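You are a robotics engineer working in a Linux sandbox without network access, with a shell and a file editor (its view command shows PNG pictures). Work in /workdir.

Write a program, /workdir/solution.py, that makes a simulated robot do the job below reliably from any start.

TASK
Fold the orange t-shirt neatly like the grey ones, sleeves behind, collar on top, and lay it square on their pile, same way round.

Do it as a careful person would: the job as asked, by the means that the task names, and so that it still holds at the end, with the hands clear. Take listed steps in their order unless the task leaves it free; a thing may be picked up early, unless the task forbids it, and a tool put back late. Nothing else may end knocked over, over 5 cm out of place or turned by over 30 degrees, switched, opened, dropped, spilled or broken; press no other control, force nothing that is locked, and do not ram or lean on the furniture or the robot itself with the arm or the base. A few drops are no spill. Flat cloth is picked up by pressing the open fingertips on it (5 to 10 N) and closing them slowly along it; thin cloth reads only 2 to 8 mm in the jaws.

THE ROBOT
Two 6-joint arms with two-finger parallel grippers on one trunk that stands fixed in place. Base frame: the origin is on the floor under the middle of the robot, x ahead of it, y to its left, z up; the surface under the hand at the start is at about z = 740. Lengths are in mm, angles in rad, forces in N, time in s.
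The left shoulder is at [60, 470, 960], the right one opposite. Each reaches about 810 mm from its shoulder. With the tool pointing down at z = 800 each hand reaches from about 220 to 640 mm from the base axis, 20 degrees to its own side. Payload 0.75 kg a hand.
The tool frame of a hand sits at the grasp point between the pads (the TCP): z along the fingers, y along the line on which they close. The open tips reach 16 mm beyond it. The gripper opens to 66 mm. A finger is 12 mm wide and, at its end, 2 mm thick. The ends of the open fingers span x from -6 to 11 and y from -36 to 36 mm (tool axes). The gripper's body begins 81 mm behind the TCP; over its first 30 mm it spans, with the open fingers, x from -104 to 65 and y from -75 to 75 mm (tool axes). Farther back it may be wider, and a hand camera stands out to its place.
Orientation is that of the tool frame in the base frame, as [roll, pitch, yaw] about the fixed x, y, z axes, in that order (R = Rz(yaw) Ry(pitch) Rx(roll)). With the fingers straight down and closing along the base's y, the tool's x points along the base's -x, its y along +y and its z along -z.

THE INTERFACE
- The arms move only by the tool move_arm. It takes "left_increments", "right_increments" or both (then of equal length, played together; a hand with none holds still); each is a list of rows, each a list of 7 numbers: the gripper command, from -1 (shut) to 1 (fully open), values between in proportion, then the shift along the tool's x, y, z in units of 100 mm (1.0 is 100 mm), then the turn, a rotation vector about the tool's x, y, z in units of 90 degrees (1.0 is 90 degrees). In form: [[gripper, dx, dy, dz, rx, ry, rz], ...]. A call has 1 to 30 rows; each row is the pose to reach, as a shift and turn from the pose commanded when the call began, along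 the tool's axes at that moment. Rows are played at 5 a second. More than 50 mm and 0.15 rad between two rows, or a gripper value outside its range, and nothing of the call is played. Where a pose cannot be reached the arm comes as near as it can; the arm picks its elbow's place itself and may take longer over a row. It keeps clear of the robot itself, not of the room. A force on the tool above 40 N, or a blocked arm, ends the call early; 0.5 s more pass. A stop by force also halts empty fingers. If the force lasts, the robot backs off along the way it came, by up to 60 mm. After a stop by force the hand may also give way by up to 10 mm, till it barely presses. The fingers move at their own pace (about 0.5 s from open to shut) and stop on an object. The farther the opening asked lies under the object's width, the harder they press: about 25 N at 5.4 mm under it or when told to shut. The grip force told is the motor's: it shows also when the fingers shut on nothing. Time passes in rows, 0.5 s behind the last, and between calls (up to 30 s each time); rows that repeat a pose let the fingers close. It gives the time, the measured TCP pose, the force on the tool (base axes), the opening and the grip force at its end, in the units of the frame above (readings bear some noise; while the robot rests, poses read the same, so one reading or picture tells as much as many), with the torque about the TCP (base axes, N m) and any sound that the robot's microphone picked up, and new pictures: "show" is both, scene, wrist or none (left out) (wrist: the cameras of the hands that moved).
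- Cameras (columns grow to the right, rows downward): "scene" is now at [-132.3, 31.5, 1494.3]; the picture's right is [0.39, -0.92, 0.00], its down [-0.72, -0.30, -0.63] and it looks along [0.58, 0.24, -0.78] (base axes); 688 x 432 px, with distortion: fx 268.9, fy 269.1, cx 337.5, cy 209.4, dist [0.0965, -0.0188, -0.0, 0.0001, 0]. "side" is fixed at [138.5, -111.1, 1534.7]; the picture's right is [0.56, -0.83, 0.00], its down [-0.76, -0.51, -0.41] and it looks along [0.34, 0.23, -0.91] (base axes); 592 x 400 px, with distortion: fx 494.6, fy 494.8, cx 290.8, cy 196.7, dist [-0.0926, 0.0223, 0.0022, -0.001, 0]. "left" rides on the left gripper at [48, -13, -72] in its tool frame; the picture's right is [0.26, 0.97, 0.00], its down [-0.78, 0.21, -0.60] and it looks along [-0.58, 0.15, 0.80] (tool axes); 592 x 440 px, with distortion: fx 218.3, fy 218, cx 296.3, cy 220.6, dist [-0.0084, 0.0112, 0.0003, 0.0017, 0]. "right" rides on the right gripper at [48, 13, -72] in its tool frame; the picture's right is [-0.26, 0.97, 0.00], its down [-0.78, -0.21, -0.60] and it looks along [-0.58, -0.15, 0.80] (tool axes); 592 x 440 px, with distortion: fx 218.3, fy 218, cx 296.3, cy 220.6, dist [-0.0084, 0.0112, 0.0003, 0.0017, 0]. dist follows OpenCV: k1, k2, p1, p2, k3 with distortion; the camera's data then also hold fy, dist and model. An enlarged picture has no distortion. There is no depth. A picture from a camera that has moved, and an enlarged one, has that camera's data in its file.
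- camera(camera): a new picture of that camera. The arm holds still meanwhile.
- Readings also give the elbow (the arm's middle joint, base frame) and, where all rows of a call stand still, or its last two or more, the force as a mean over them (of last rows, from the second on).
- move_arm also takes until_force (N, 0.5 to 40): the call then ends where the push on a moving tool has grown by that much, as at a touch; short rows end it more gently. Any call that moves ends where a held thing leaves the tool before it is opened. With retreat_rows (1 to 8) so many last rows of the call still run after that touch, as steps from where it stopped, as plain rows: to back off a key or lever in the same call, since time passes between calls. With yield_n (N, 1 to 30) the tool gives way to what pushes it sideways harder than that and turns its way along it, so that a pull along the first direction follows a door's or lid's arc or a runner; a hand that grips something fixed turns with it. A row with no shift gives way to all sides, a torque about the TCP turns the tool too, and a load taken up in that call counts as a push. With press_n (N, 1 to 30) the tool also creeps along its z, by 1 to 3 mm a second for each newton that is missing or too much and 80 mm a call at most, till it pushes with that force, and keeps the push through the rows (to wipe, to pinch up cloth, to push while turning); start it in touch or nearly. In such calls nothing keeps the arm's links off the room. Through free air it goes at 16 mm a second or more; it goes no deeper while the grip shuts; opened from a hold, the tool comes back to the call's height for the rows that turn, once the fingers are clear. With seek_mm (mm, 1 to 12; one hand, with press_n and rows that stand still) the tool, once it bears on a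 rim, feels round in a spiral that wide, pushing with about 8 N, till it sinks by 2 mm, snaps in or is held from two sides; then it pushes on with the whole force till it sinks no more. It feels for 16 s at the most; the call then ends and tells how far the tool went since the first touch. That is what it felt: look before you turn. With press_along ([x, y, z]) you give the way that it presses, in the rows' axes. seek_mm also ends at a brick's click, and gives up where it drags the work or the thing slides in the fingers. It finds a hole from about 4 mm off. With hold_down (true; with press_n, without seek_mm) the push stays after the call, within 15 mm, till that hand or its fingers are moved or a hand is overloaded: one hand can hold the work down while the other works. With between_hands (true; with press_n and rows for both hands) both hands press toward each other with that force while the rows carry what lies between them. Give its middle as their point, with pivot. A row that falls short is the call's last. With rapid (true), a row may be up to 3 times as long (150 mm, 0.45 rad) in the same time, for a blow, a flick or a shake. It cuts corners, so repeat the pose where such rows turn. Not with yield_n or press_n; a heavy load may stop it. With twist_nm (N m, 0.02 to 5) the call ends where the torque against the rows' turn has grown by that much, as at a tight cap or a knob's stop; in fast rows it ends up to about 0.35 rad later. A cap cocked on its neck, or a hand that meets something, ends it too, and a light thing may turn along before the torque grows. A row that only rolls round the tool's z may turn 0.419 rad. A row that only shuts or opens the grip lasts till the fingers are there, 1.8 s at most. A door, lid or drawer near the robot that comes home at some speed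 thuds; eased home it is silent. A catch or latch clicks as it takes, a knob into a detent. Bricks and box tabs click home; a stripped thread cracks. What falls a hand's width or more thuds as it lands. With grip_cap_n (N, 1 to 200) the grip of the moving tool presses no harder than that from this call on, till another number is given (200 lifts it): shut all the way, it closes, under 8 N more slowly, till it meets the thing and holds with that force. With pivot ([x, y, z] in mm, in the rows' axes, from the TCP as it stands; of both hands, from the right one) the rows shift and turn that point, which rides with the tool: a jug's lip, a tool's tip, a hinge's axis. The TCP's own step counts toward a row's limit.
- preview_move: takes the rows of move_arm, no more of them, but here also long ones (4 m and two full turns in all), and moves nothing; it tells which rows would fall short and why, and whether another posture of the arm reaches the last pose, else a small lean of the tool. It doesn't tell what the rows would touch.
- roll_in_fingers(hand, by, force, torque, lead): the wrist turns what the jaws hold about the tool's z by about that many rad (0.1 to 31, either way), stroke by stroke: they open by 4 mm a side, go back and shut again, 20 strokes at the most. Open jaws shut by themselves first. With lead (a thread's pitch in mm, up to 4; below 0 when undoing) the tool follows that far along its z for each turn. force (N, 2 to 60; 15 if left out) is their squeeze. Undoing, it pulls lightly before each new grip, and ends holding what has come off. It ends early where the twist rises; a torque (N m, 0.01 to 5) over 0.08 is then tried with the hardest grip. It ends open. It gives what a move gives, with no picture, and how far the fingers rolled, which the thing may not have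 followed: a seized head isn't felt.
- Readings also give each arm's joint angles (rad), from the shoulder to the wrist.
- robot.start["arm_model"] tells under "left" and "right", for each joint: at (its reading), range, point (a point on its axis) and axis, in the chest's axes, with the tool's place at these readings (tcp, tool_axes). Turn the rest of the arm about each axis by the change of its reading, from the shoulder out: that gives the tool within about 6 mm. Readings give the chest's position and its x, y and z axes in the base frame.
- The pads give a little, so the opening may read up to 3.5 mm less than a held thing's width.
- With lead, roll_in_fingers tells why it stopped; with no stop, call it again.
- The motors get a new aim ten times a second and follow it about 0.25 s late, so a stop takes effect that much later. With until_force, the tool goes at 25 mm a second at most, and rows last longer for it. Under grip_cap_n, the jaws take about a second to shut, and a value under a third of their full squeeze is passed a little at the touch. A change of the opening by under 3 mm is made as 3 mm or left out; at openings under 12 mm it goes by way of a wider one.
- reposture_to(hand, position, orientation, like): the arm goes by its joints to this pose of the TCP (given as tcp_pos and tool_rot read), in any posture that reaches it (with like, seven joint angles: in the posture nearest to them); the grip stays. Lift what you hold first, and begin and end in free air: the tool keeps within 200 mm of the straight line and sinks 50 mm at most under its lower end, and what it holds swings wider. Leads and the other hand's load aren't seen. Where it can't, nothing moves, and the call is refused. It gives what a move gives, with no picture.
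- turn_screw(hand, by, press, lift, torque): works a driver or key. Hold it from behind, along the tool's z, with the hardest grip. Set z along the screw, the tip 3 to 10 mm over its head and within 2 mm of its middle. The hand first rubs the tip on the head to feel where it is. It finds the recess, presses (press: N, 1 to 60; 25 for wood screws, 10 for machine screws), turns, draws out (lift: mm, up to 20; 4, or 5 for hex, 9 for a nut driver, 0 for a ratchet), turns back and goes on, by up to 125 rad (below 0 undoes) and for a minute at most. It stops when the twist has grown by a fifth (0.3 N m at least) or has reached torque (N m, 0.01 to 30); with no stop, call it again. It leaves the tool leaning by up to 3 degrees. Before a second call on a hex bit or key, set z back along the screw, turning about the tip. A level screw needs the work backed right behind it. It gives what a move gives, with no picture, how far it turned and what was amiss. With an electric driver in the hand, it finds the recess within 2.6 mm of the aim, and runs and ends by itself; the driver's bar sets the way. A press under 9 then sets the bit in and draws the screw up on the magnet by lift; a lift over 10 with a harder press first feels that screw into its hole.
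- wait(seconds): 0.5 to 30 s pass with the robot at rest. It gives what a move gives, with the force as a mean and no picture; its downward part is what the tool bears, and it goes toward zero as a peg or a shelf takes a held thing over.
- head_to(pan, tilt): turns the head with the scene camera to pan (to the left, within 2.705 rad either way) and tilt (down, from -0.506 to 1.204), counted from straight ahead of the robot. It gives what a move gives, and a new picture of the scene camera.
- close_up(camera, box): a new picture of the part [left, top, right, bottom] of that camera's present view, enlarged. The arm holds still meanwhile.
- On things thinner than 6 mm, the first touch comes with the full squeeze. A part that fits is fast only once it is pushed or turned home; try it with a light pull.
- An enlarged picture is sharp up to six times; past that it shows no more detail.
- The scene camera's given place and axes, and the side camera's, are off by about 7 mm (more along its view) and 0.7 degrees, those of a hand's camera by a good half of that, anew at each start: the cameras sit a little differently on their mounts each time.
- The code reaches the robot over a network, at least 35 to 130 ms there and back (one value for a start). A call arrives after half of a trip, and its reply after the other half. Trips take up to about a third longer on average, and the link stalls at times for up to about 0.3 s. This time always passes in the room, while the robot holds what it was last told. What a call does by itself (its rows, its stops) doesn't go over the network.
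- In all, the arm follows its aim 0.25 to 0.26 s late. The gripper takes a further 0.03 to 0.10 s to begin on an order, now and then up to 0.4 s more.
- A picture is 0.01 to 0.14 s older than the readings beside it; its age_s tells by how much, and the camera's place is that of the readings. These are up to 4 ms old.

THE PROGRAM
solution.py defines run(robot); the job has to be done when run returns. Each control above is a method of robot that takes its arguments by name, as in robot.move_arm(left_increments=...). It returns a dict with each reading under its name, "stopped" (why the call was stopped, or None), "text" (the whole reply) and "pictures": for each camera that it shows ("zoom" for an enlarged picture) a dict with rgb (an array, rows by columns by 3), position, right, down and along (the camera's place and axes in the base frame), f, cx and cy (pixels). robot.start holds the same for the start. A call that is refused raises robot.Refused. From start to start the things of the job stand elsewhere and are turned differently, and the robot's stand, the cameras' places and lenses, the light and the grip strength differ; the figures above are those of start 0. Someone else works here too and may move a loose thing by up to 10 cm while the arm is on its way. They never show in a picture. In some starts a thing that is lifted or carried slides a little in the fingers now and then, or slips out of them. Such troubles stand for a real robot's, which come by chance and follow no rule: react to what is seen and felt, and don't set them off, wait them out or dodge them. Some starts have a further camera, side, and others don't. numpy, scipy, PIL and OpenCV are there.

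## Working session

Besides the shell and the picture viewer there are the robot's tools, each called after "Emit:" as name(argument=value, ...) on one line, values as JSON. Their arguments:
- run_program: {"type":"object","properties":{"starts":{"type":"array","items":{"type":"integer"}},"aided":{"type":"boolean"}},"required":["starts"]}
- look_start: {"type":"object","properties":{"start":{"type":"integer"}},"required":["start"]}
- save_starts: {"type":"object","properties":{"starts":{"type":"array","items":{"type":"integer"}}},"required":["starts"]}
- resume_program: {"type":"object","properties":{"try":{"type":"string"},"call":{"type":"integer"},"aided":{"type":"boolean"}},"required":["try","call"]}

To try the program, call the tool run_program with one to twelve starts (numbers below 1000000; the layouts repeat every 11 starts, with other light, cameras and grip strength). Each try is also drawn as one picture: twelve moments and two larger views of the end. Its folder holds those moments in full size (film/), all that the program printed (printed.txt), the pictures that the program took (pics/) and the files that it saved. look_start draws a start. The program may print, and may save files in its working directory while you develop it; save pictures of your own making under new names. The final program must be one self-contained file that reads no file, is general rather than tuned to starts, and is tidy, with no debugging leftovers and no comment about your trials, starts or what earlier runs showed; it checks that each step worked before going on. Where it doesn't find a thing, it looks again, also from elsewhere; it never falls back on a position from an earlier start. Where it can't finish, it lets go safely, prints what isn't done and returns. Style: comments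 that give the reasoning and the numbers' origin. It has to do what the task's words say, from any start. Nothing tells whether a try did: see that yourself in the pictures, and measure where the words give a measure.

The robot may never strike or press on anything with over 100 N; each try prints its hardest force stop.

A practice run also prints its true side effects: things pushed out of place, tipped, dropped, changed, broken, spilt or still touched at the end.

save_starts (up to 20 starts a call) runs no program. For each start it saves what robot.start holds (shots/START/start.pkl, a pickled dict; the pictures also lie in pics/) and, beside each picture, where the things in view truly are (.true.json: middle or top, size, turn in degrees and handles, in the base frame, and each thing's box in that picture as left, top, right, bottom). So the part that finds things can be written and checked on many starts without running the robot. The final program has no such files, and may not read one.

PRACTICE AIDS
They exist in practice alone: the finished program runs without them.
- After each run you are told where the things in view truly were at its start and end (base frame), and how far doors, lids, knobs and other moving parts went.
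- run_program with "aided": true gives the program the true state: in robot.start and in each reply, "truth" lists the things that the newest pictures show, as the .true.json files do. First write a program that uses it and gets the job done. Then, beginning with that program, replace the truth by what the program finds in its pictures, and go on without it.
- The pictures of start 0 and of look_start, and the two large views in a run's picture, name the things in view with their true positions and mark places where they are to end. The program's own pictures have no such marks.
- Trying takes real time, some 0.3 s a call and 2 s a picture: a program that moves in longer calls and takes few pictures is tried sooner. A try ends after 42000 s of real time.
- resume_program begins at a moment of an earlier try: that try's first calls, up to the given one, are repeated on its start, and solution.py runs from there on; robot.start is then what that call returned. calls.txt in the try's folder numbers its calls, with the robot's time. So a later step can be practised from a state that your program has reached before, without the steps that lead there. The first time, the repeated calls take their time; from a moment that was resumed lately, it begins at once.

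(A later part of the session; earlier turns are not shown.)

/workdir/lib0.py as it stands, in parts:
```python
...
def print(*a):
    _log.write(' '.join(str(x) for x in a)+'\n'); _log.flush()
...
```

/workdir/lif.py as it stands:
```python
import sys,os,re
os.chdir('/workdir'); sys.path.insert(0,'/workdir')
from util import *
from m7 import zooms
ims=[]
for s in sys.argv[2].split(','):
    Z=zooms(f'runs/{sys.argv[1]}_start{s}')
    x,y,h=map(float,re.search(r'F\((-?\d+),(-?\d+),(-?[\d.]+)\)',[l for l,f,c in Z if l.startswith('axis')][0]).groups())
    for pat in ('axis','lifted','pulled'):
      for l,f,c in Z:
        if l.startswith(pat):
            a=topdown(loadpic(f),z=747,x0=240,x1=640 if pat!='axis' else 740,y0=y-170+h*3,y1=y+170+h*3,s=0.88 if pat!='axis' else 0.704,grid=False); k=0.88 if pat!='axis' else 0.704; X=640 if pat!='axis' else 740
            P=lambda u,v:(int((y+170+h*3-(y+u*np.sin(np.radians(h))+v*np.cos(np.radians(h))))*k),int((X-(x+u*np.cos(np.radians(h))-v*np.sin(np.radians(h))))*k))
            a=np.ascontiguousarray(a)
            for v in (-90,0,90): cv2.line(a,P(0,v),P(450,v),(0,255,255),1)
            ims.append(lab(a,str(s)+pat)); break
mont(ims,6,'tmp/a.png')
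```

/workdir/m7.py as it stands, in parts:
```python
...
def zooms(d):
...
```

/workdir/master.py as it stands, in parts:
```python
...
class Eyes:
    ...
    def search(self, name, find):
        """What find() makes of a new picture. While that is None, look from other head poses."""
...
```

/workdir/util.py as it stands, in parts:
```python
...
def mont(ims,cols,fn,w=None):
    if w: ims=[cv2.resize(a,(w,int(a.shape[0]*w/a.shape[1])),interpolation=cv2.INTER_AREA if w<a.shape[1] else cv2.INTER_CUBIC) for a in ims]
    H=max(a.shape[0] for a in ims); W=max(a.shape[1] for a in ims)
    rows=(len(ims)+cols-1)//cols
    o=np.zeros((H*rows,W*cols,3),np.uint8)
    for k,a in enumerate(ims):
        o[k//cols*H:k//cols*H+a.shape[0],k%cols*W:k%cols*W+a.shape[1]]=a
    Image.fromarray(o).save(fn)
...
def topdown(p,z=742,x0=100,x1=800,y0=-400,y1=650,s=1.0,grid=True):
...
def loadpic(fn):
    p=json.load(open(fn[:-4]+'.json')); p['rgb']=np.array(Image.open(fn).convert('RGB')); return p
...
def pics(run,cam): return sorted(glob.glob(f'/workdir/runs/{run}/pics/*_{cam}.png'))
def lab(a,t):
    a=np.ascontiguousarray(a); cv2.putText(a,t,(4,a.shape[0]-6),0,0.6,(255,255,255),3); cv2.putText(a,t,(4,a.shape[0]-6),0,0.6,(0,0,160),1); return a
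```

View /workdir/tmp/a.png

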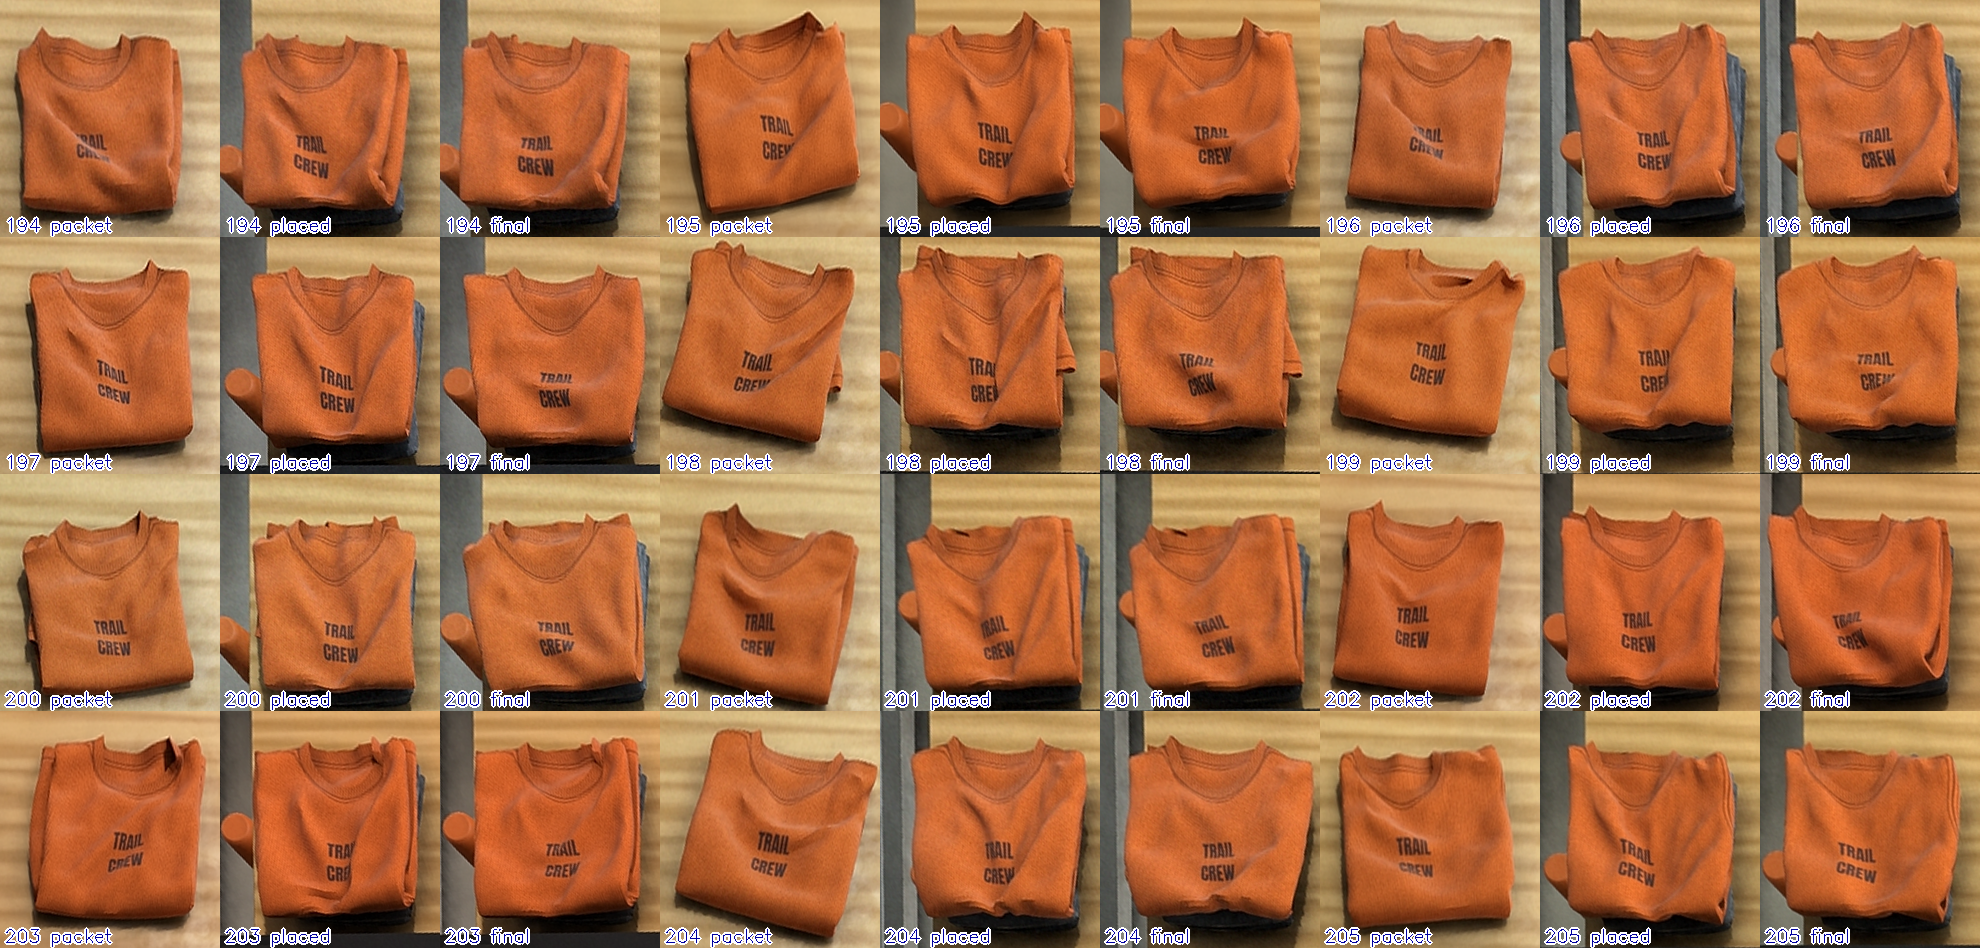

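```bash
cd /workdir; cat > slv.py <<'E'
"""where the cuffs truly are at each look, in the frame of the shirt's axis"""
import sys,re,glob,numpy as np
for d in sorted(sum((glob.glob(f'runs/{r}_start*') for r in sys.argv[1].split(',')),[])):
    B=open(d+'/log.txt').read().split('ZOOM'); out=[]
    first=[l.split()[-1] for b in B for l in b.split('\n') if l.startswith('shirt') and l.split()[-1] in('1','-1')][-1]
    for b in B:
        T=[eval(l[l.index('{'):]) for l in b.split('\n') if l.startswith('TRUTH o')]
        tag=[k for k in('strip','axis','lifted','pulled','packet') if '\n'+k in b]
        if not T or not tag: continue
        t=T[0]; oc=np.array(t['own_corners']); n=np.array(t['neck'])
        if 'axis' in tag or tag==['strip']:
            c=np.array(t['corners'])[:,:2]; m=c.mean(0); dd=c-m; w=np.linalg.svd(dd)[2][0]; w=w*np.sign((n[:2]-m)@w); v=np.array([-w[1],w[0]])
            out.append(f"{tag[-1][0]}:"+' '.join(f'{(p[:2]-n[:2])@w:4.0f},{(p[:2]-m)@v:3.0f}' for p in oc[2:])+f' n{(n[:2]-m)@v:3.0f}')
        elif tag==['lifted']: out.append('l:'+' '.join(f'{p[0]-n[0]:3.0f},{p[1]-n[1]:4.0f},{p[2]-n[2]:4.0f}' for p in oc[2:]))
        elif tag==['packet']:
            h=np.radians(float(re.search(r'packet F\(.*,(.*)\)',b)[1])); w=np.array([np.cos(h),np.sin(h)]); v=np.array([-w[1],w[0]]); m=np.mean(t['corners'],0)[:2]
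            out.append('p:'+' '.join(f'{(p[:2]-m)@w:3.0f},{(p[:2]-m)@v:4.0f}' for p in oc[2:])+f' n{(n[:2]-m)@v:3.0f}')
    print(d[-3:],f'{first:>2}',' | '.join(out))
E
python3 slv.py 020,022,032
```

```text
170 -1 s: -89,-35 -105, 47 n  7 | s: -85,-42 -103, 48 n  6 | p: -85,-42 -103, 48 n  6 | l: 58,  49, -64  37, -36, -60 | p:-23,  31   2, -43 n-11
171 -1 s: -76,-31 -105, 33 n-10 | s: -71,-32 -100, 36 n-12 | p: -71,-32 -100, 36 n-12 | l: 46,   3, -33  30, -60, -62 | p: 45,  27 -32,  -7 n 28
172  1 s:-105,-18 -115, 52 n -5 | s:-102,-14 -108, 58 n -0 | p:-102,-14 -108, 58 n -0 | l: 31,  14, -73  55, -45, -70 | p: -5,  13 -19, -28 n  1
173  1 s: -97,-28 -100, 39 n -8 | s: -95,-28  -99, 42 n -4 | p: -95,-28  -99, 42 n -4 | l: 32,  23, -54  60, -29, -55 | p: 11,  16  -2, -17 n-10
174 -1 s:-106,-39  -92, 34 n  8 | s:-103,-40  -91, 34 n  7 | p:-103,-40  -91, 34 n  7 | l: 58,  26, -72  30, -25, -60 | p:  4,  27  13, -30 n -3
175  1 s:-102,-19 -102, 40 n -6 | s: -99,-18  -86, 39 n -2 | p: -99,-18  -86, 39 n -2 | l: 33,  12, -57  49, -37, -41 | p: 10,  16   9,  -4 n  7
176 -1 s: -92,-48 -103, 38 n  2 | s: -88,-46  -98, 42 n  1 | p: -88,-46  -98, 42 n  1 | l: 55, -87, -90  21, -47, -65 | p: 21, -54  20, -28 n 16
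177 -1 s:-101,-44 -106, 47 n  4 | s: -99,-44 -103, 48 n  2 | p: -99,-44 -103, 48 n  2 | l: 46,  37, -59  33, -44, -64 | p: -6,  31  -1, -40 n  2
178  1 s: -86,-41  -87, 43 n  1 | s: -83,-44  -82, 44 n  2 | p: -83,-44  -82, 44 n  2 | l: 12,  43, -55  55, -20, -52 | p:  3,  31 -45,  81 n 23
179 -1 s: -86,-42  -89, 38 n  4 | s: -83,-41  -82, 44 n  3 | p: -83,-41  -82, 44 n  3 | l: 47,  33, -46  34, -48, -41 | p: 36,  38  26, -44 n -3
180 -1 s: -74,-31  -99, 49 n-12 | s: -72,-30  -91, 53 n-15 | p: -72,-30  -91, 53 n-15 | l: 64,  -8, -43  24, -67, -62 | p:  8, -40   4, -40 n 19
181 -1 s:-101,-46 -108, 31 n  2 | s: -99,-47 -109, 31 n  1 | p: -99,-47 -109, 31 n  1 | l: 51,  38, -62  28, -26, -74 | p:-22,   6  -1, -19 n -1
182 -1 s:-116,-60  -90, 44 n 12 | s:-115,-58  -88, 46 n 12 | p:-115,-58  -88, 46 n 12 | l: 56, -52,-111  24, -40, -36 | p:-44, -67  24, -49 n-11
183  1 s:-106, -2 -135, 32 n-28 | s:-107, -1 -122, 21 n-26 | p:-107, -1 -122, 21 n-26 | l: 25, -27, -64  81, -24, -96 | p: 11,  11 -15,  -9 n 35
184  1 s: -98,-42  -96, 30 n -5 | s: -97,-39  -92, 32 n -3 | p: -97,-39  -92, 32 n -3 | l: 20,  36, -58  66,  46,-106 | p: 13,  39 -45,  73 n  5
185 -1 s:-103,-51 -104, 38 n  3 | s: -96,-52 -102, 39 n  3 | p: -96,-52 -102, 39 n  3 | l: 44,  50, -58  38, -39, -61 | p: -8,  23 -13, -51 n-18
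186  1 s: -99,-50 -111, 40 n -5 | s: -95,-44  -93, 44 n  2 | p: -95,-44  -93, 44 n  2 | l: 22,  42, -56  52, -29, -57 | p: 16,  37 -12, -20 n -4
187 -1 s: -87,-46  -88, 40 n  4 | s: -85,-44  -83, 42 n  1 | p: -85,-44  -83, 42 n  1 | l: 49, -82,-105  27, -25, -49 | p:-18, -92  23,  -4 n -6
188 -1 s:-110,-53 -101, 39 n  5 | s:-106,-50  -96, 44 n  6 | p:-106,-50  -96, 44 n  6 | l: 52,  43, -60  31, -39, -59 | p:  8,  44  15, -32 n -5
189  1 s: -98,-42  -98, 46 n -0 | s: -99,-40  -93, 50 n  1 | p: -99,-40  -93, 50 n  1 | l: 28,  38, -76   4, 113,-142 | p: -0,  42 -38, 142 n -6
190 -1 s: -87,-40  -96, 42 n -2 | s: -81,-47  -92, 42 n -7 | p: -81,-47  -92, 42 n -7 | l: 52,  30, -48  36, -48, -57 | p:  6,  27   1, -26 n  8
191 -1 s: -93,-46 -109, 26 n -1 | s: -91,-42 -105, 33 n -1 | p: -91,-42 -105, 33 n -1 | l: 52,  37, -52  42, -29, -73 | p: 19,  31  -4, -10 n -1
192 -1 s: -84,-41  -94, 32 n  4 | s: -84,-39  -91, 40 n  2 | p: -84,-39  -91, 40 n  2 | l: 39,  34, -46  34, -30, -56 | p: 15,  28  11, -26 n  9
193 -1 s: -86,-49  -92, 48 n -0 | s: -84,-46  -89, 53 n -2 | p: -84,-46  -89, 53 n -2 | l: 46,  35, -44  28, -52, -48 | p: 38,  34  26, -48 n  4
194  1 s: -95,-27 -115, 53 n-14 | s: -91,-28 -108, 56 n-10 | p: -91,-28 -108, 56 n-10 | l: 33,  17, -43  60, -57, -61 | p: 24,  29 -14, -12 n 16
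195  1 s:-101,-37 -101, 27 n  0 | s: -98,-39  -99, 28 n  1 | p: -98,-39  -99, 28 n  1 | l: 22,  41, -59  46, -10, -63 | p:  5,  21 -12,   2 n -4
196 -1 s: -98,-53 -108, 38 n -4 | s: -94,-53 -107, 39 n -5 | p: -94,-53 -107, 39 n -5 | l: 46,  31, -40  38, -55, -58 | p: 20,  37   2, -41 n  3
197  1 s:-102,-43 -103, 42 n -1 | s: -97,-44  -89, 45 n  2 | p: -97,-44  -89, 45 n  2 | l: 24,  40, -51  64,  73,-104 | p: 15,  24  -3,  89 n -1
198 -1 s: -86,-42  -86, 36 n  6 | s: -83,-43  -80, 35 n  0 | p: -83,-43  -80, 35 n  0 | l: 42, -99,-110  15, -33, -53 | p:-25,-108  -6,  40 n  3
199 -1 s: -87,-38  -95, 26 n  9 | s: -85,-39  -94, 26 n  9 | p: -85,-39  -94, 26 n  9 | l: 59,  37, -42  43, -11, -49 | p: 33,  30  19,  -9 n-11
200  1 s: -92,-38  -88, 26 n  4 | s: -90,-40  -84, 30 n  6 | p: -90,-40  -84, 30 n  6 | l: 21,  50, -57  59, 113, -90 | p: 19,  35 -28,  98 n -9
201 -1 s: -89,-39 -110, 44 n -6 | s: -89,-38 -106, 47 n -8 | p: -89,-38 -106, 47 n -8 | l: 39,  15, -50  27, -53, -75 | p: 20, -39  -1, -40 n 13
202 -1 s: -79,-33 -111, 36 n -8 | s: -76,-33 -106, 39 n -8 | p: -76,-33 -106, 39 n -8 | l: 36,  16, -35  39, -53, -63 | p: 39,  26   6, -38 n 15
203 -1 s:-110,-55 -101, 42 n 10 | s:-108,-55  -99, 45 n  9 | p:-108,-55  -99, 45 n  9 | l: 55,  56, -68  35, -27, -51 | p:  2,  41  10, -37 n-19
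204 -1 s: -89,-38  -92, 33 n  2 | s: -89,-37  -90, 33 n  1 | p: -89,-37  -90, 33 n  1 | l: 36,  21, -42  24, -27, -48 | p: 27,   5   1, -16 n -2
205  1 s:-100, -4 -123, 37 n-33 | s: -99,  0 -110, 44 n-24 | p: -99,  0 -110, 44 n-24 | l: 43, -30, -46  69, -55, -65 | p: 28,  -2 -52,  95 n 26
```

```bash
cd /workdir; python3 lif.py 032 197,198,200,205,196,199,201,202
```

```text
(no output)
```

View /workdir/tmp/a.png

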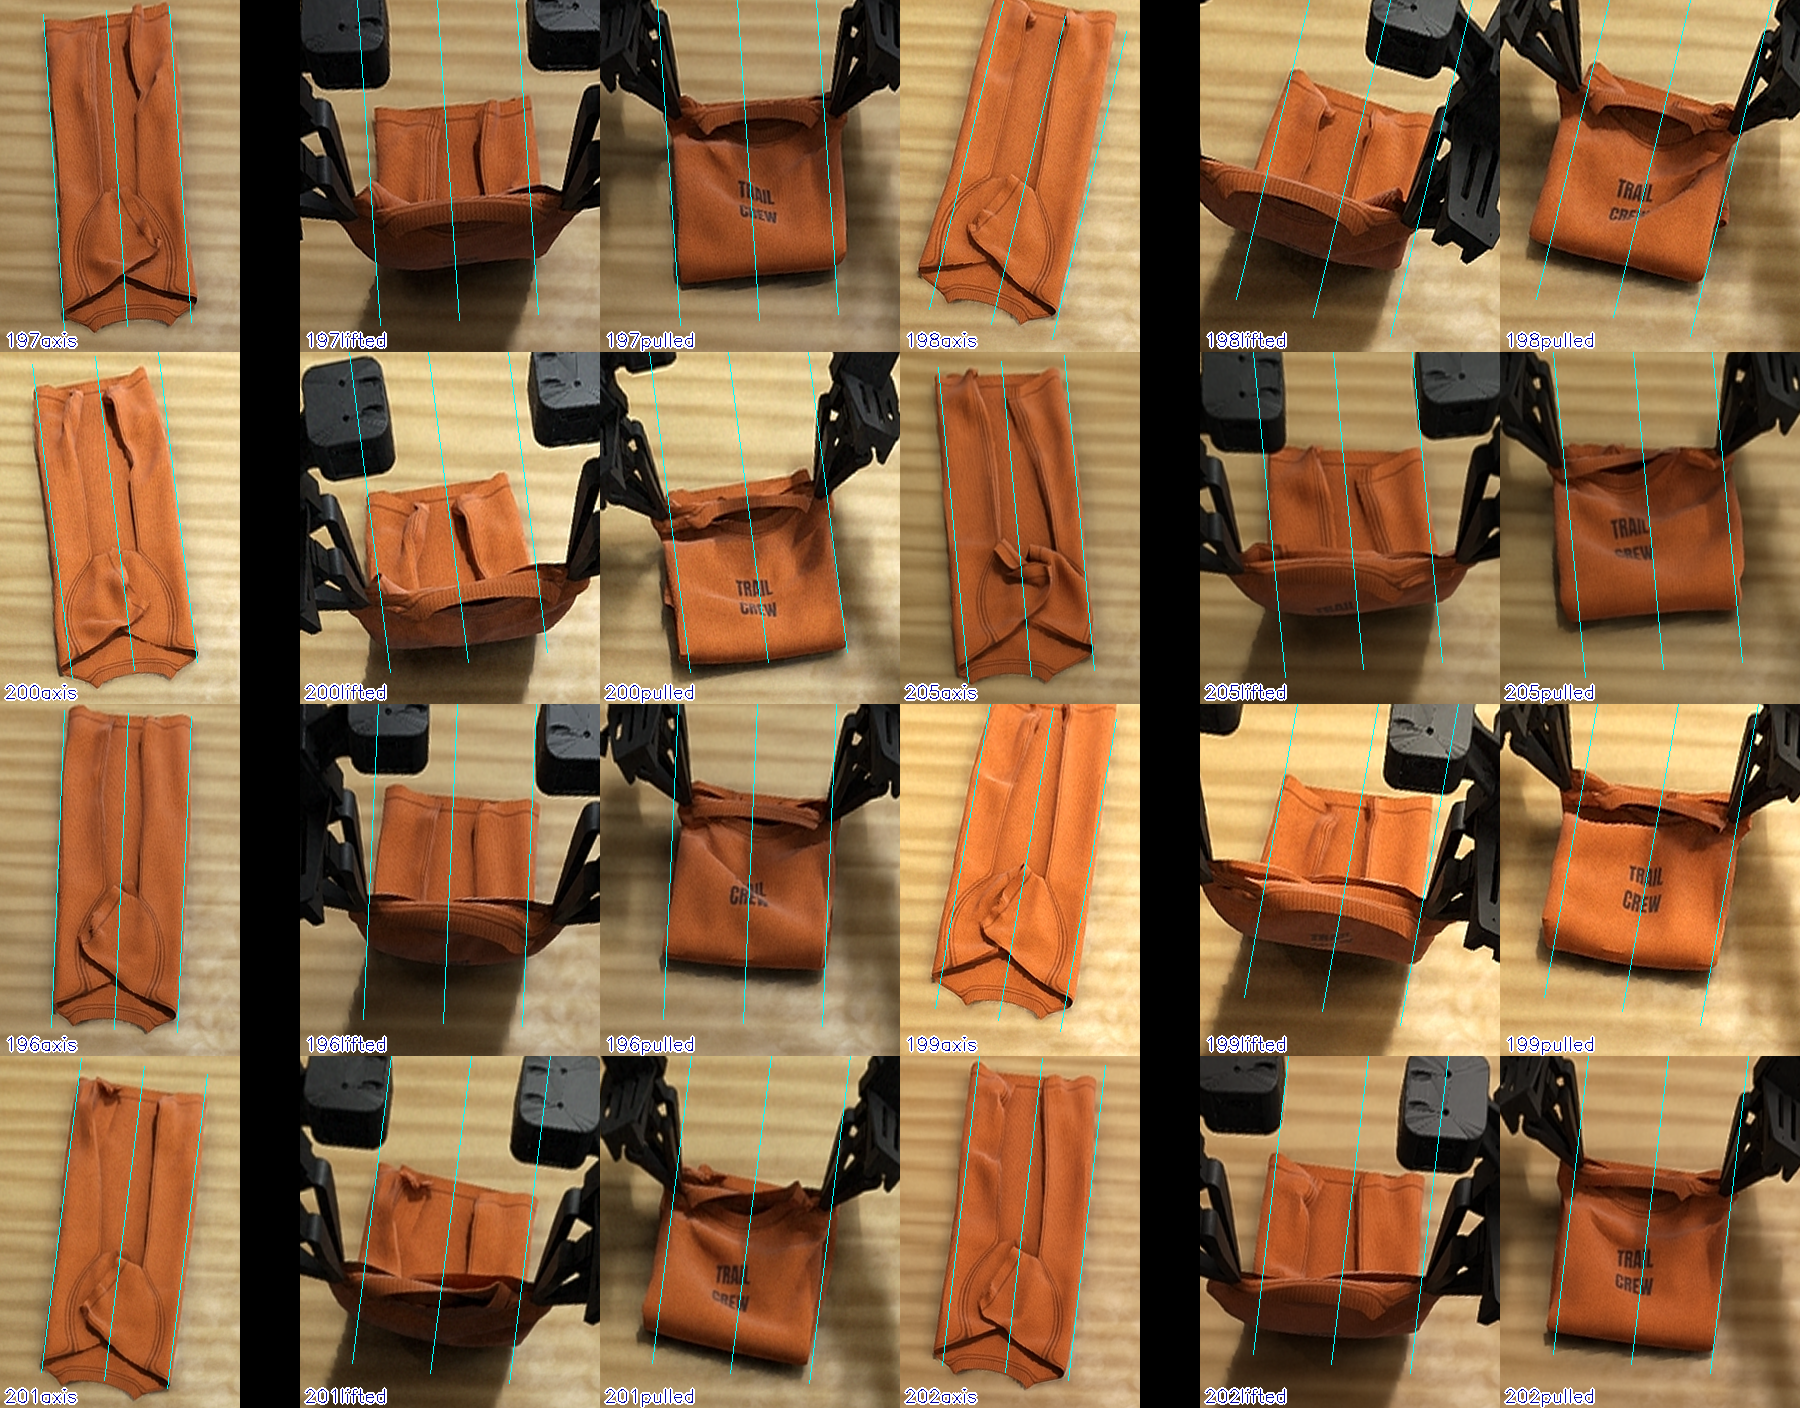

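```bash
cd /workdir; python3 - <<'E'
import re,glob,numpy as np
bad={176,182,184,187,189,197,198,200}; late={178,205}
for d in sorted(sum((glob.glob(f'runs/{r}_start*') for r in ('020','022','032')),[])):
    L=open(d+'/log.txt').read(); s=int(d[-3:])
    first=[l.split()[-1] for l in L.split('\n') if l.startswith('shirt') and l.split()[-1] in('1','-1')][-1]
    h='l' if first=='1' else 'r'
    S=L[L.index('\naxis'):]; ax=S.split('\n')[1]; S=S[:S.index('\npacket')]
    x,y,a=map(float,re.search(r'F\((-?\d+),(-?\d+),(-?[\d.]+)',ax).groups())
    T=[eval(l[l.index('{'):]) for l in L[:L.index('\naxis')].split('\n') if l.startswith('TRUTH o')][-1]
    rows=[l for l in S.split('\n') if f' {h} p=' in l]
    k=[i for i,l in enumerate(rows) if l.startswith('pinch')][0]
    W=[re.search(r'w=([\d.]+)',l)[1] for l in rows[k:k+3]]
    Wo=[re.search(r'w=([\d.]+)',l)[1] for l in S.split('\n') if l.startswith('pinch') and f' {h} p=' not in l]
    miss=[l for l in S.split('\n') if 'miss '+h in l][-1].split('[')[1]
    m=np.array([float(q) for q in miss.strip(']').split()][:2]); u=np.array([np.cos(np.radians(a)),np.sin(np.radians(a))]); v=np.array([-u[1],u[0]])*(1 if h=='l' else -1)
    print(s,'BAD ' if s in bad else 'late' if s in late else '    ',h,W,Wo,'deeper',round(-m@u),'outer',round(-m@v),'wid',ax.split()[2],'F',re.search(r'F=\[(.*?)\]',rows[k-1])[1].split()[-1],'ff',rows[k].split('ff=')[1],'tilt',re.search(r'tilt=(\d+)',rows[k])[1],'hd',a)
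E
```

```text
170      r ['4.8', '4.8', '4.8'] ['7.0'] deeper -4 outer -4 wid 177 F 8.2 ff 31.2 tilt 28 hd -9.0
171      r ['4.4', '4.4', '4.4'] ['2.3'] deeper -1 outer 2 wid 207 F 7.1 ff 33.0 tilt 28 hd -9.5
172      l ['4.9', '4.9', '4.9'] ['7.0'] deeper 2 outer -1 wid 173 F 7.6 ff 13.1 tilt 28 hd 4.7
173      l ['4.3', '3.9', '3.9'] ['3.5'] deeper 0 outer 0 wid 189 F 5.6 ff 27.7 tilt 28 hd 5.6
174      r ['4.4', '4.4', '4.4'] ['5.2'] deeper -4 outer -4 wid 188 F 8. ff 27.1 tilt 28 hd -2.3
175      l ['5.0', '5.0', '5.0'] ['4.3'] deeper -1 outer -2 wid 202 F 6.1 ff 25.9 tilt 28 hd 3.9
176 BAD  r ['5.1', '5.1', '4.7'] ['2.7'] deeper 1 outer -1 wid 195 F 7. ff 31.6 tilt 28 hd -13.0
177      r ['4.0', '4.0', '4.0'] ['4.0'] deeper -3 outer -3 wid 181 F 9.9 ff 24.7 tilt 28 hd -8.0
178 late l ['2.0', '2.0', '2.0'] ['4.3'] deeper -2 outer 6 wid 191 F 8.5 ff 32.6 tilt 28 hd 6.6
179      r ['4.8', '4.8', '4.6'] ['8.4'] deeper 2 outer -2 wid 189 F 8.7 ff 22.9 tilt 28 hd -6.9
180      r ['3.9', '3.8', '3.8'] ['3.4'] deeper -5 outer -1 wid 190 F 8.6 ff 33.0 tilt 28 hd -6.7
181      r ['4.0', '4.0', '3.8'] ['3.8'] deeper -4 outer -6 wid 189 F 8.7 ff 29.3 tilt 28 hd -7.5
182 BAD  r ['5.0', '5.0', '5.0'] ['5.6'] deeper 2 outer -1 wid 173 F 8.7 ff 31.7 tilt 28 hd -3.7
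183      l ['4.3', '4.3', '4.3'] ['5.9'] deeper -4 outer -5 wid 181 F 5.9 ff 30.4 tilt 28 hd 1.6
184 BAD  l ['4.8', '4.8', '4.5'] ['3.2'] deeper 0 outer -3 wid 178 F 6.3 ff 24.6 tilt 28 hd 1.9
185      r ['4.9', '4.9', '4.6'] ['3.4'] deeper 1 outer -5 wid 180 F 5.7 ff 30.0 tilt 29 hd 3.8
186      l ['3.6', '3.6', '3.5'] ['4.3'] deeper 0 outer 0 wid 180 F 6.7 ff 31.1 tilt 28 hd -0.4
187 BAD  r ['5.2', '5.2', '5.2'] ['3.1'] deeper 1 outer -2 wid 194 F 5.6 ff 14.2 tilt 28 hd -8.7
188      r ['4.4', '4.4', '4.5'] ['5.1'] deeper -5 outer -1 wid 183 F 6.3 ff 16.4 tilt 26 hd -2.6
189 BAD  l ['2.6', '2.4', '2.6'] ['5.0'] deeper -1 outer -2 wid 186 F 12.7 ff 29.1 tilt 24 hd 2.8
190      r ['5.8', '5.8', '5.8'] ['2.4'] deeper 1 outer -4 wid 192 F 10. ff 3.7 tilt 28 hd -1.9
191      r ['6.5', '6.5', '6.1'] ['3.6'] deeper -2 outer -2 wid 193 F 7.6 ff 8.0 tilt 28 hd -1.2
192      r ['4.4', '4.0', '4.4'] ['7.6'] deeper -5 outer -5 wid 192 F 9.3 ff 24.7 tilt 28 hd -1.3
193      r ['4.4', '4.4', '4.4'] ['6.6'] deeper -2 outer -1 wid 187 F 7.5 ff 29.7 tilt 28 hd -5.5Traceback (most recent call last):
  File "<stdin>", line 11, in <module>
IndexError: list index out of range
```

```bash
cd /workdir; cat > t3.py <<'E'
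from util import *
from m7 import zooms
ims=[]
for r in ('032_start205','022_start183','032_start194','032_start197'):
    Z=pics(r,'zoom'); Q=zooms('runs/'+r)
    F=[f for l,f,c in Q if (l.startswith('shirt') and ' out ' in l)]+[f for l,f,c in Q if l.startswith('strip')][:1]
    H=[f for l,f,c in Q if 'changed' in l]
    for f in [F[0],H[1],F[1],F[-1]]:
        ims.append(lab(topdown(loadpic(f),z=744,x0=250,x1=780,y0=-320,y1=330,s=0.72,grid=False),r[-3:]))
mont(ims,4,'tmp/a.png')
E
python3 t3.py; grep -v TRUTH runs/032_start205/log.txt | sed -n 3,75p | cut -c1-135
```

```text
play       t=3.7 r p=[ 333.6 -437.4  996.8] e=[ 3.6  2.6 -3.2] tilt=1 F=[5.1 0.3 0.1] w=66.1 ff=0.1
ZOOM
colours 0.17036468 0.49235013 0.35067654
shirt F(186,-17,-0.8) 0.9899049641910453 0.7932379713914174
aside [0. 0. 0.]
ZOOM
shirt F(183,-17,-0.8) 1 1
play       t=8.1 l p=[542.9 106.  765.2] e=[-4.3 -0.2  1.3] tilt=34 F=[-6.1  3.8  3. ] w=50.9 ff=0.1
play       t=8.1 r p=[ 542.6 -147.9  767.4] e=[-1.   1.8  4.7] tilt=26 F=[-1.5 -0.9  2.2] w=50.9 ff=0.0
ZOOM
   changed 0
play       t=10.4 l p=[551.4  99.8 754.9] e=[ 1.7 -6.6 13.8] tilt=36 F=[-6.3  4.1 11.7] w=50.9 ff=0.0
play       t=10.4 r p=[ 544.8 -147.3  744.7] e=[0.5 3.5 6.8] tilt=27 F=[-4.1 -2.2  5.6] w=50.0 ff=0.4
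play       t=11.6 l p=[551.5  99.8 755.1] e=[ 1.8 -6.6 10. ] tilt=36 F=[-2.5  0.9  8.1] w=50.9 ff=0.1
play       t=14.3 l p=[659.1  93.4 756. ] e=[ -1.9 -11.4  10.9] tilt=36 F=[-13.    5.7   7.8] w=51.1 ff=0.4
play       t=14.3 r p=[ 654.1 -142.3  745.3] e=[-1.5 10.   7.4] tilt=27 F=[-10.8  -5.2   5.7] w=50.0 ff=0.0
play       t=15.7 l p=[625.3 125.7 831.4] e=[ -1.5   0.1 -13.7] tilt=34 F=[10.5 -6.1 -2.4] w=50.9 ff=0.1
play       t=15.7 r p=[ 617.  -167.3  824.1] e=[ -3.2   3.9 -13.8] tilt=25 F=[10.7  5.3 -2. ] w=50.0 ff=0.0
play       t=18.6 l p=[332.7 538.6 993.4] e=[ 2.7 -1.4 -6.6] tilt=2 F=[ 1.6  1.2 -2.6] w=65.0 ff=0.1
play       t=18.6 r p=[ 332.2 -437.5  998.8] e=[ 2.2  2.5 -1.2] tilt=1 F=[4.4 1.2 0.2] w=66.1 ff=0.0
aside [0. 0. 0.]
ZOOM
shirt F(296,-17,-0.3) 1 1
aside [0. 0. 0.]
ZOOM
across 505.93728193524413
shirt F(296,-16,-0.3) 1.0 out 248.07145729322744
play       t=23.2 l p=[631.5 214.7 764.4] e=[-0.4 -3.3  3.3] tilt=14 F=[ 3.  -1.6  2.3] w=50.0 ff=0.1
play       t=23.2 r p=[311.5 139.4 770. ] e=[ 2.3 -0.3  7.4] tilt=25 F=[-0.2  0.5  2.7] w=50.0 ff=0.0
ZOOM
   changed 0
   offset left 2 -4 0.984 11527
   offset right 0 -12 0.998 12344
play       t=25.1 r p=[309.9 129.  762.7] e=[2.1 1.3 4.6] tilt=25 F=[-1.9 -4.1  2.6] w=50.0 ff=0.0
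play       t=26.7 l p=[634.8 213.1 748. ] e=[ 0.6 -2.9 10.9] tilt=14 F=[-9.9  4.9 10.1] w=49.9 ff=0.0
play       t=26.7 r p=[310.8 129.9 742.4] e=[3.  2.1 6.2] tilt=25 F=[-0.5 -1.5  3.5] w=50.0 ff=0.3
play       t=27.8 r p=[311.4 130.5 741.9] e=[3.5 2.7 8.9] tilt=26 F=[-3.2 -7.2  7.5] w=50.0 ff=0.3
   offset left 4 -6 0.985 9927
   miss left [ 1.  -1.1  0. ]
   offset right 2 -13 0.996 10254
   miss right [-0.2 -3.9  0. ]
play       t=30.9 l p=[621.2 190.8 753.3] e=[ -3.7   1.2 -17.7] tilt=12 F=[ 9.8 -4.5 -4.3] w=0.7 ff=32.6
play       t=30.9 r p=[327.7 106.4 750.5] e=[ -1.9  -2.9 -16.5] tilt=24 F=[ 2.2  7.8 -4.2] w=3.1 ff=5.1
play       t=32.9 l p=[581.1 295.5 744.9] e=[ -2.5  -2.4 -14.1] tilt=1 F=[11.1 -4.1 -4.7] w=0.5 ff=32.8
play       t=32.9 r p=[302.6 188.2 759.5] e=[ 5.5 -2.4  0.5] tilt=34 F=[ -5.7 -12.2   1.4] w=3.1 ff=6.1
play       t=36.0 l p=[605.9  68.3 756.4] e=[-1.6 -1.8 -1.6] tilt=30 F=[-8.8  7.2  4. ] w=0.5 ff=33.0
play       t=36.0 r p=[309.4  90.8 772.2] e=[1.4 4.6 7.2] tilt=46 F=[1.2 0.  1.6] w=3.1 ff=5.4
play       t=39.0 r p=[299.1  25.3 898.4] e=[-1.7  1.8 -7.1] tilt=45 F=[ 3.1  5.3 -3.5] w=21.8 ff=0.0
play       t=39.0 l p=[566.1  41.4 895.5] e=[  4.2  -2.6 -13.5] tilt=30 F=[10.1 -8.9  0.2] w=22.3 ff=0.1
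play       t=42.5 l p=[328.4 539.4 996.5] e=[-1.6 -0.6 -3.5] tilt=1 F=[ 2.7  0.4 -0.9] w=66.1 ff=0.1
play       t=42.5 r p=[ 326.9 -441.6  996.9] e=[-3.1 -1.6 -3.1] tilt=1 F=[-4.2 -0.1 -2. ] w=65.7 ff=0.0
aside [ 3.  -9.5  0. ]
ZOOM
across 382.1848888823695
shirt F(269,40,3.7) 1.0 out 123.48503216417544
aside [ 3.  -9.5  0. ]
ZOOM
across 382.2780954148427
shirt F(269,40,3.7) 1.0 out 258.4879284696118
play       t=47.3 l p=[ 289.3 -119.8  766.4] e=[ 1.  -1.8  4.9] tilt=17 F=[ 0.7 -2.2  2.4] w=50.9 ff=0.1
play       t=47.3 r p=[ 622.8 -182.8  766.1] e=[-0.7  2.4  4.9] tilt=15 F=[-7.6 -3.7  2. ] w=50.8 ff=0.1
ZOOM
   changed 0
   offset left -13 3 0.988 11830
   offset right -1 2 0.994 12364
play       t=49.3 l p=[ 277.4 -116.   764.9] e=[ 2.6 -2.1  6.3] tilt=17 F=[ 1.  -2.1  3.1] w=50.9 ff=0.0
play       t=50.9 l p=[ 276.9 -116.1  749.4] e=[ 2.2 -2.2 12.8] tilt=18 F=[-3.2  8.3 13.9] w=50.2 ff=0.1
play       t=50.9 r p=[ 624.7 -182.7  743.7] e=[1.8 2.  7.4] tilt=15 F=[-3.  -1.8  4.3] w=50.8 ff=0.0
play       t=52.0 l p=[ 277.  -116.1  749.4] e=[ 2.3 -2.2  8.8] tilt=18 F=[-2.9  9.3 12.4] w=50.2 ff=0.1
play       t=52.0 r p=[ 625.6 -182.4  743.6] e=[ 2.7  2.3 10. ] tilt=15 F=[-4.3 -2.4  6.4] w=50.6 ff=0.0
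play       t=53.2 l p=[ 277.1 -115.9  749.5] e=[ 2.4 -2.   5.8] tilt=17 F=[-1.9  5.6  8.7] w=50.6 ff=0.0
   offset left -15 10 0.982 10033
   miss left [-3.8  7.9  0. ]
```

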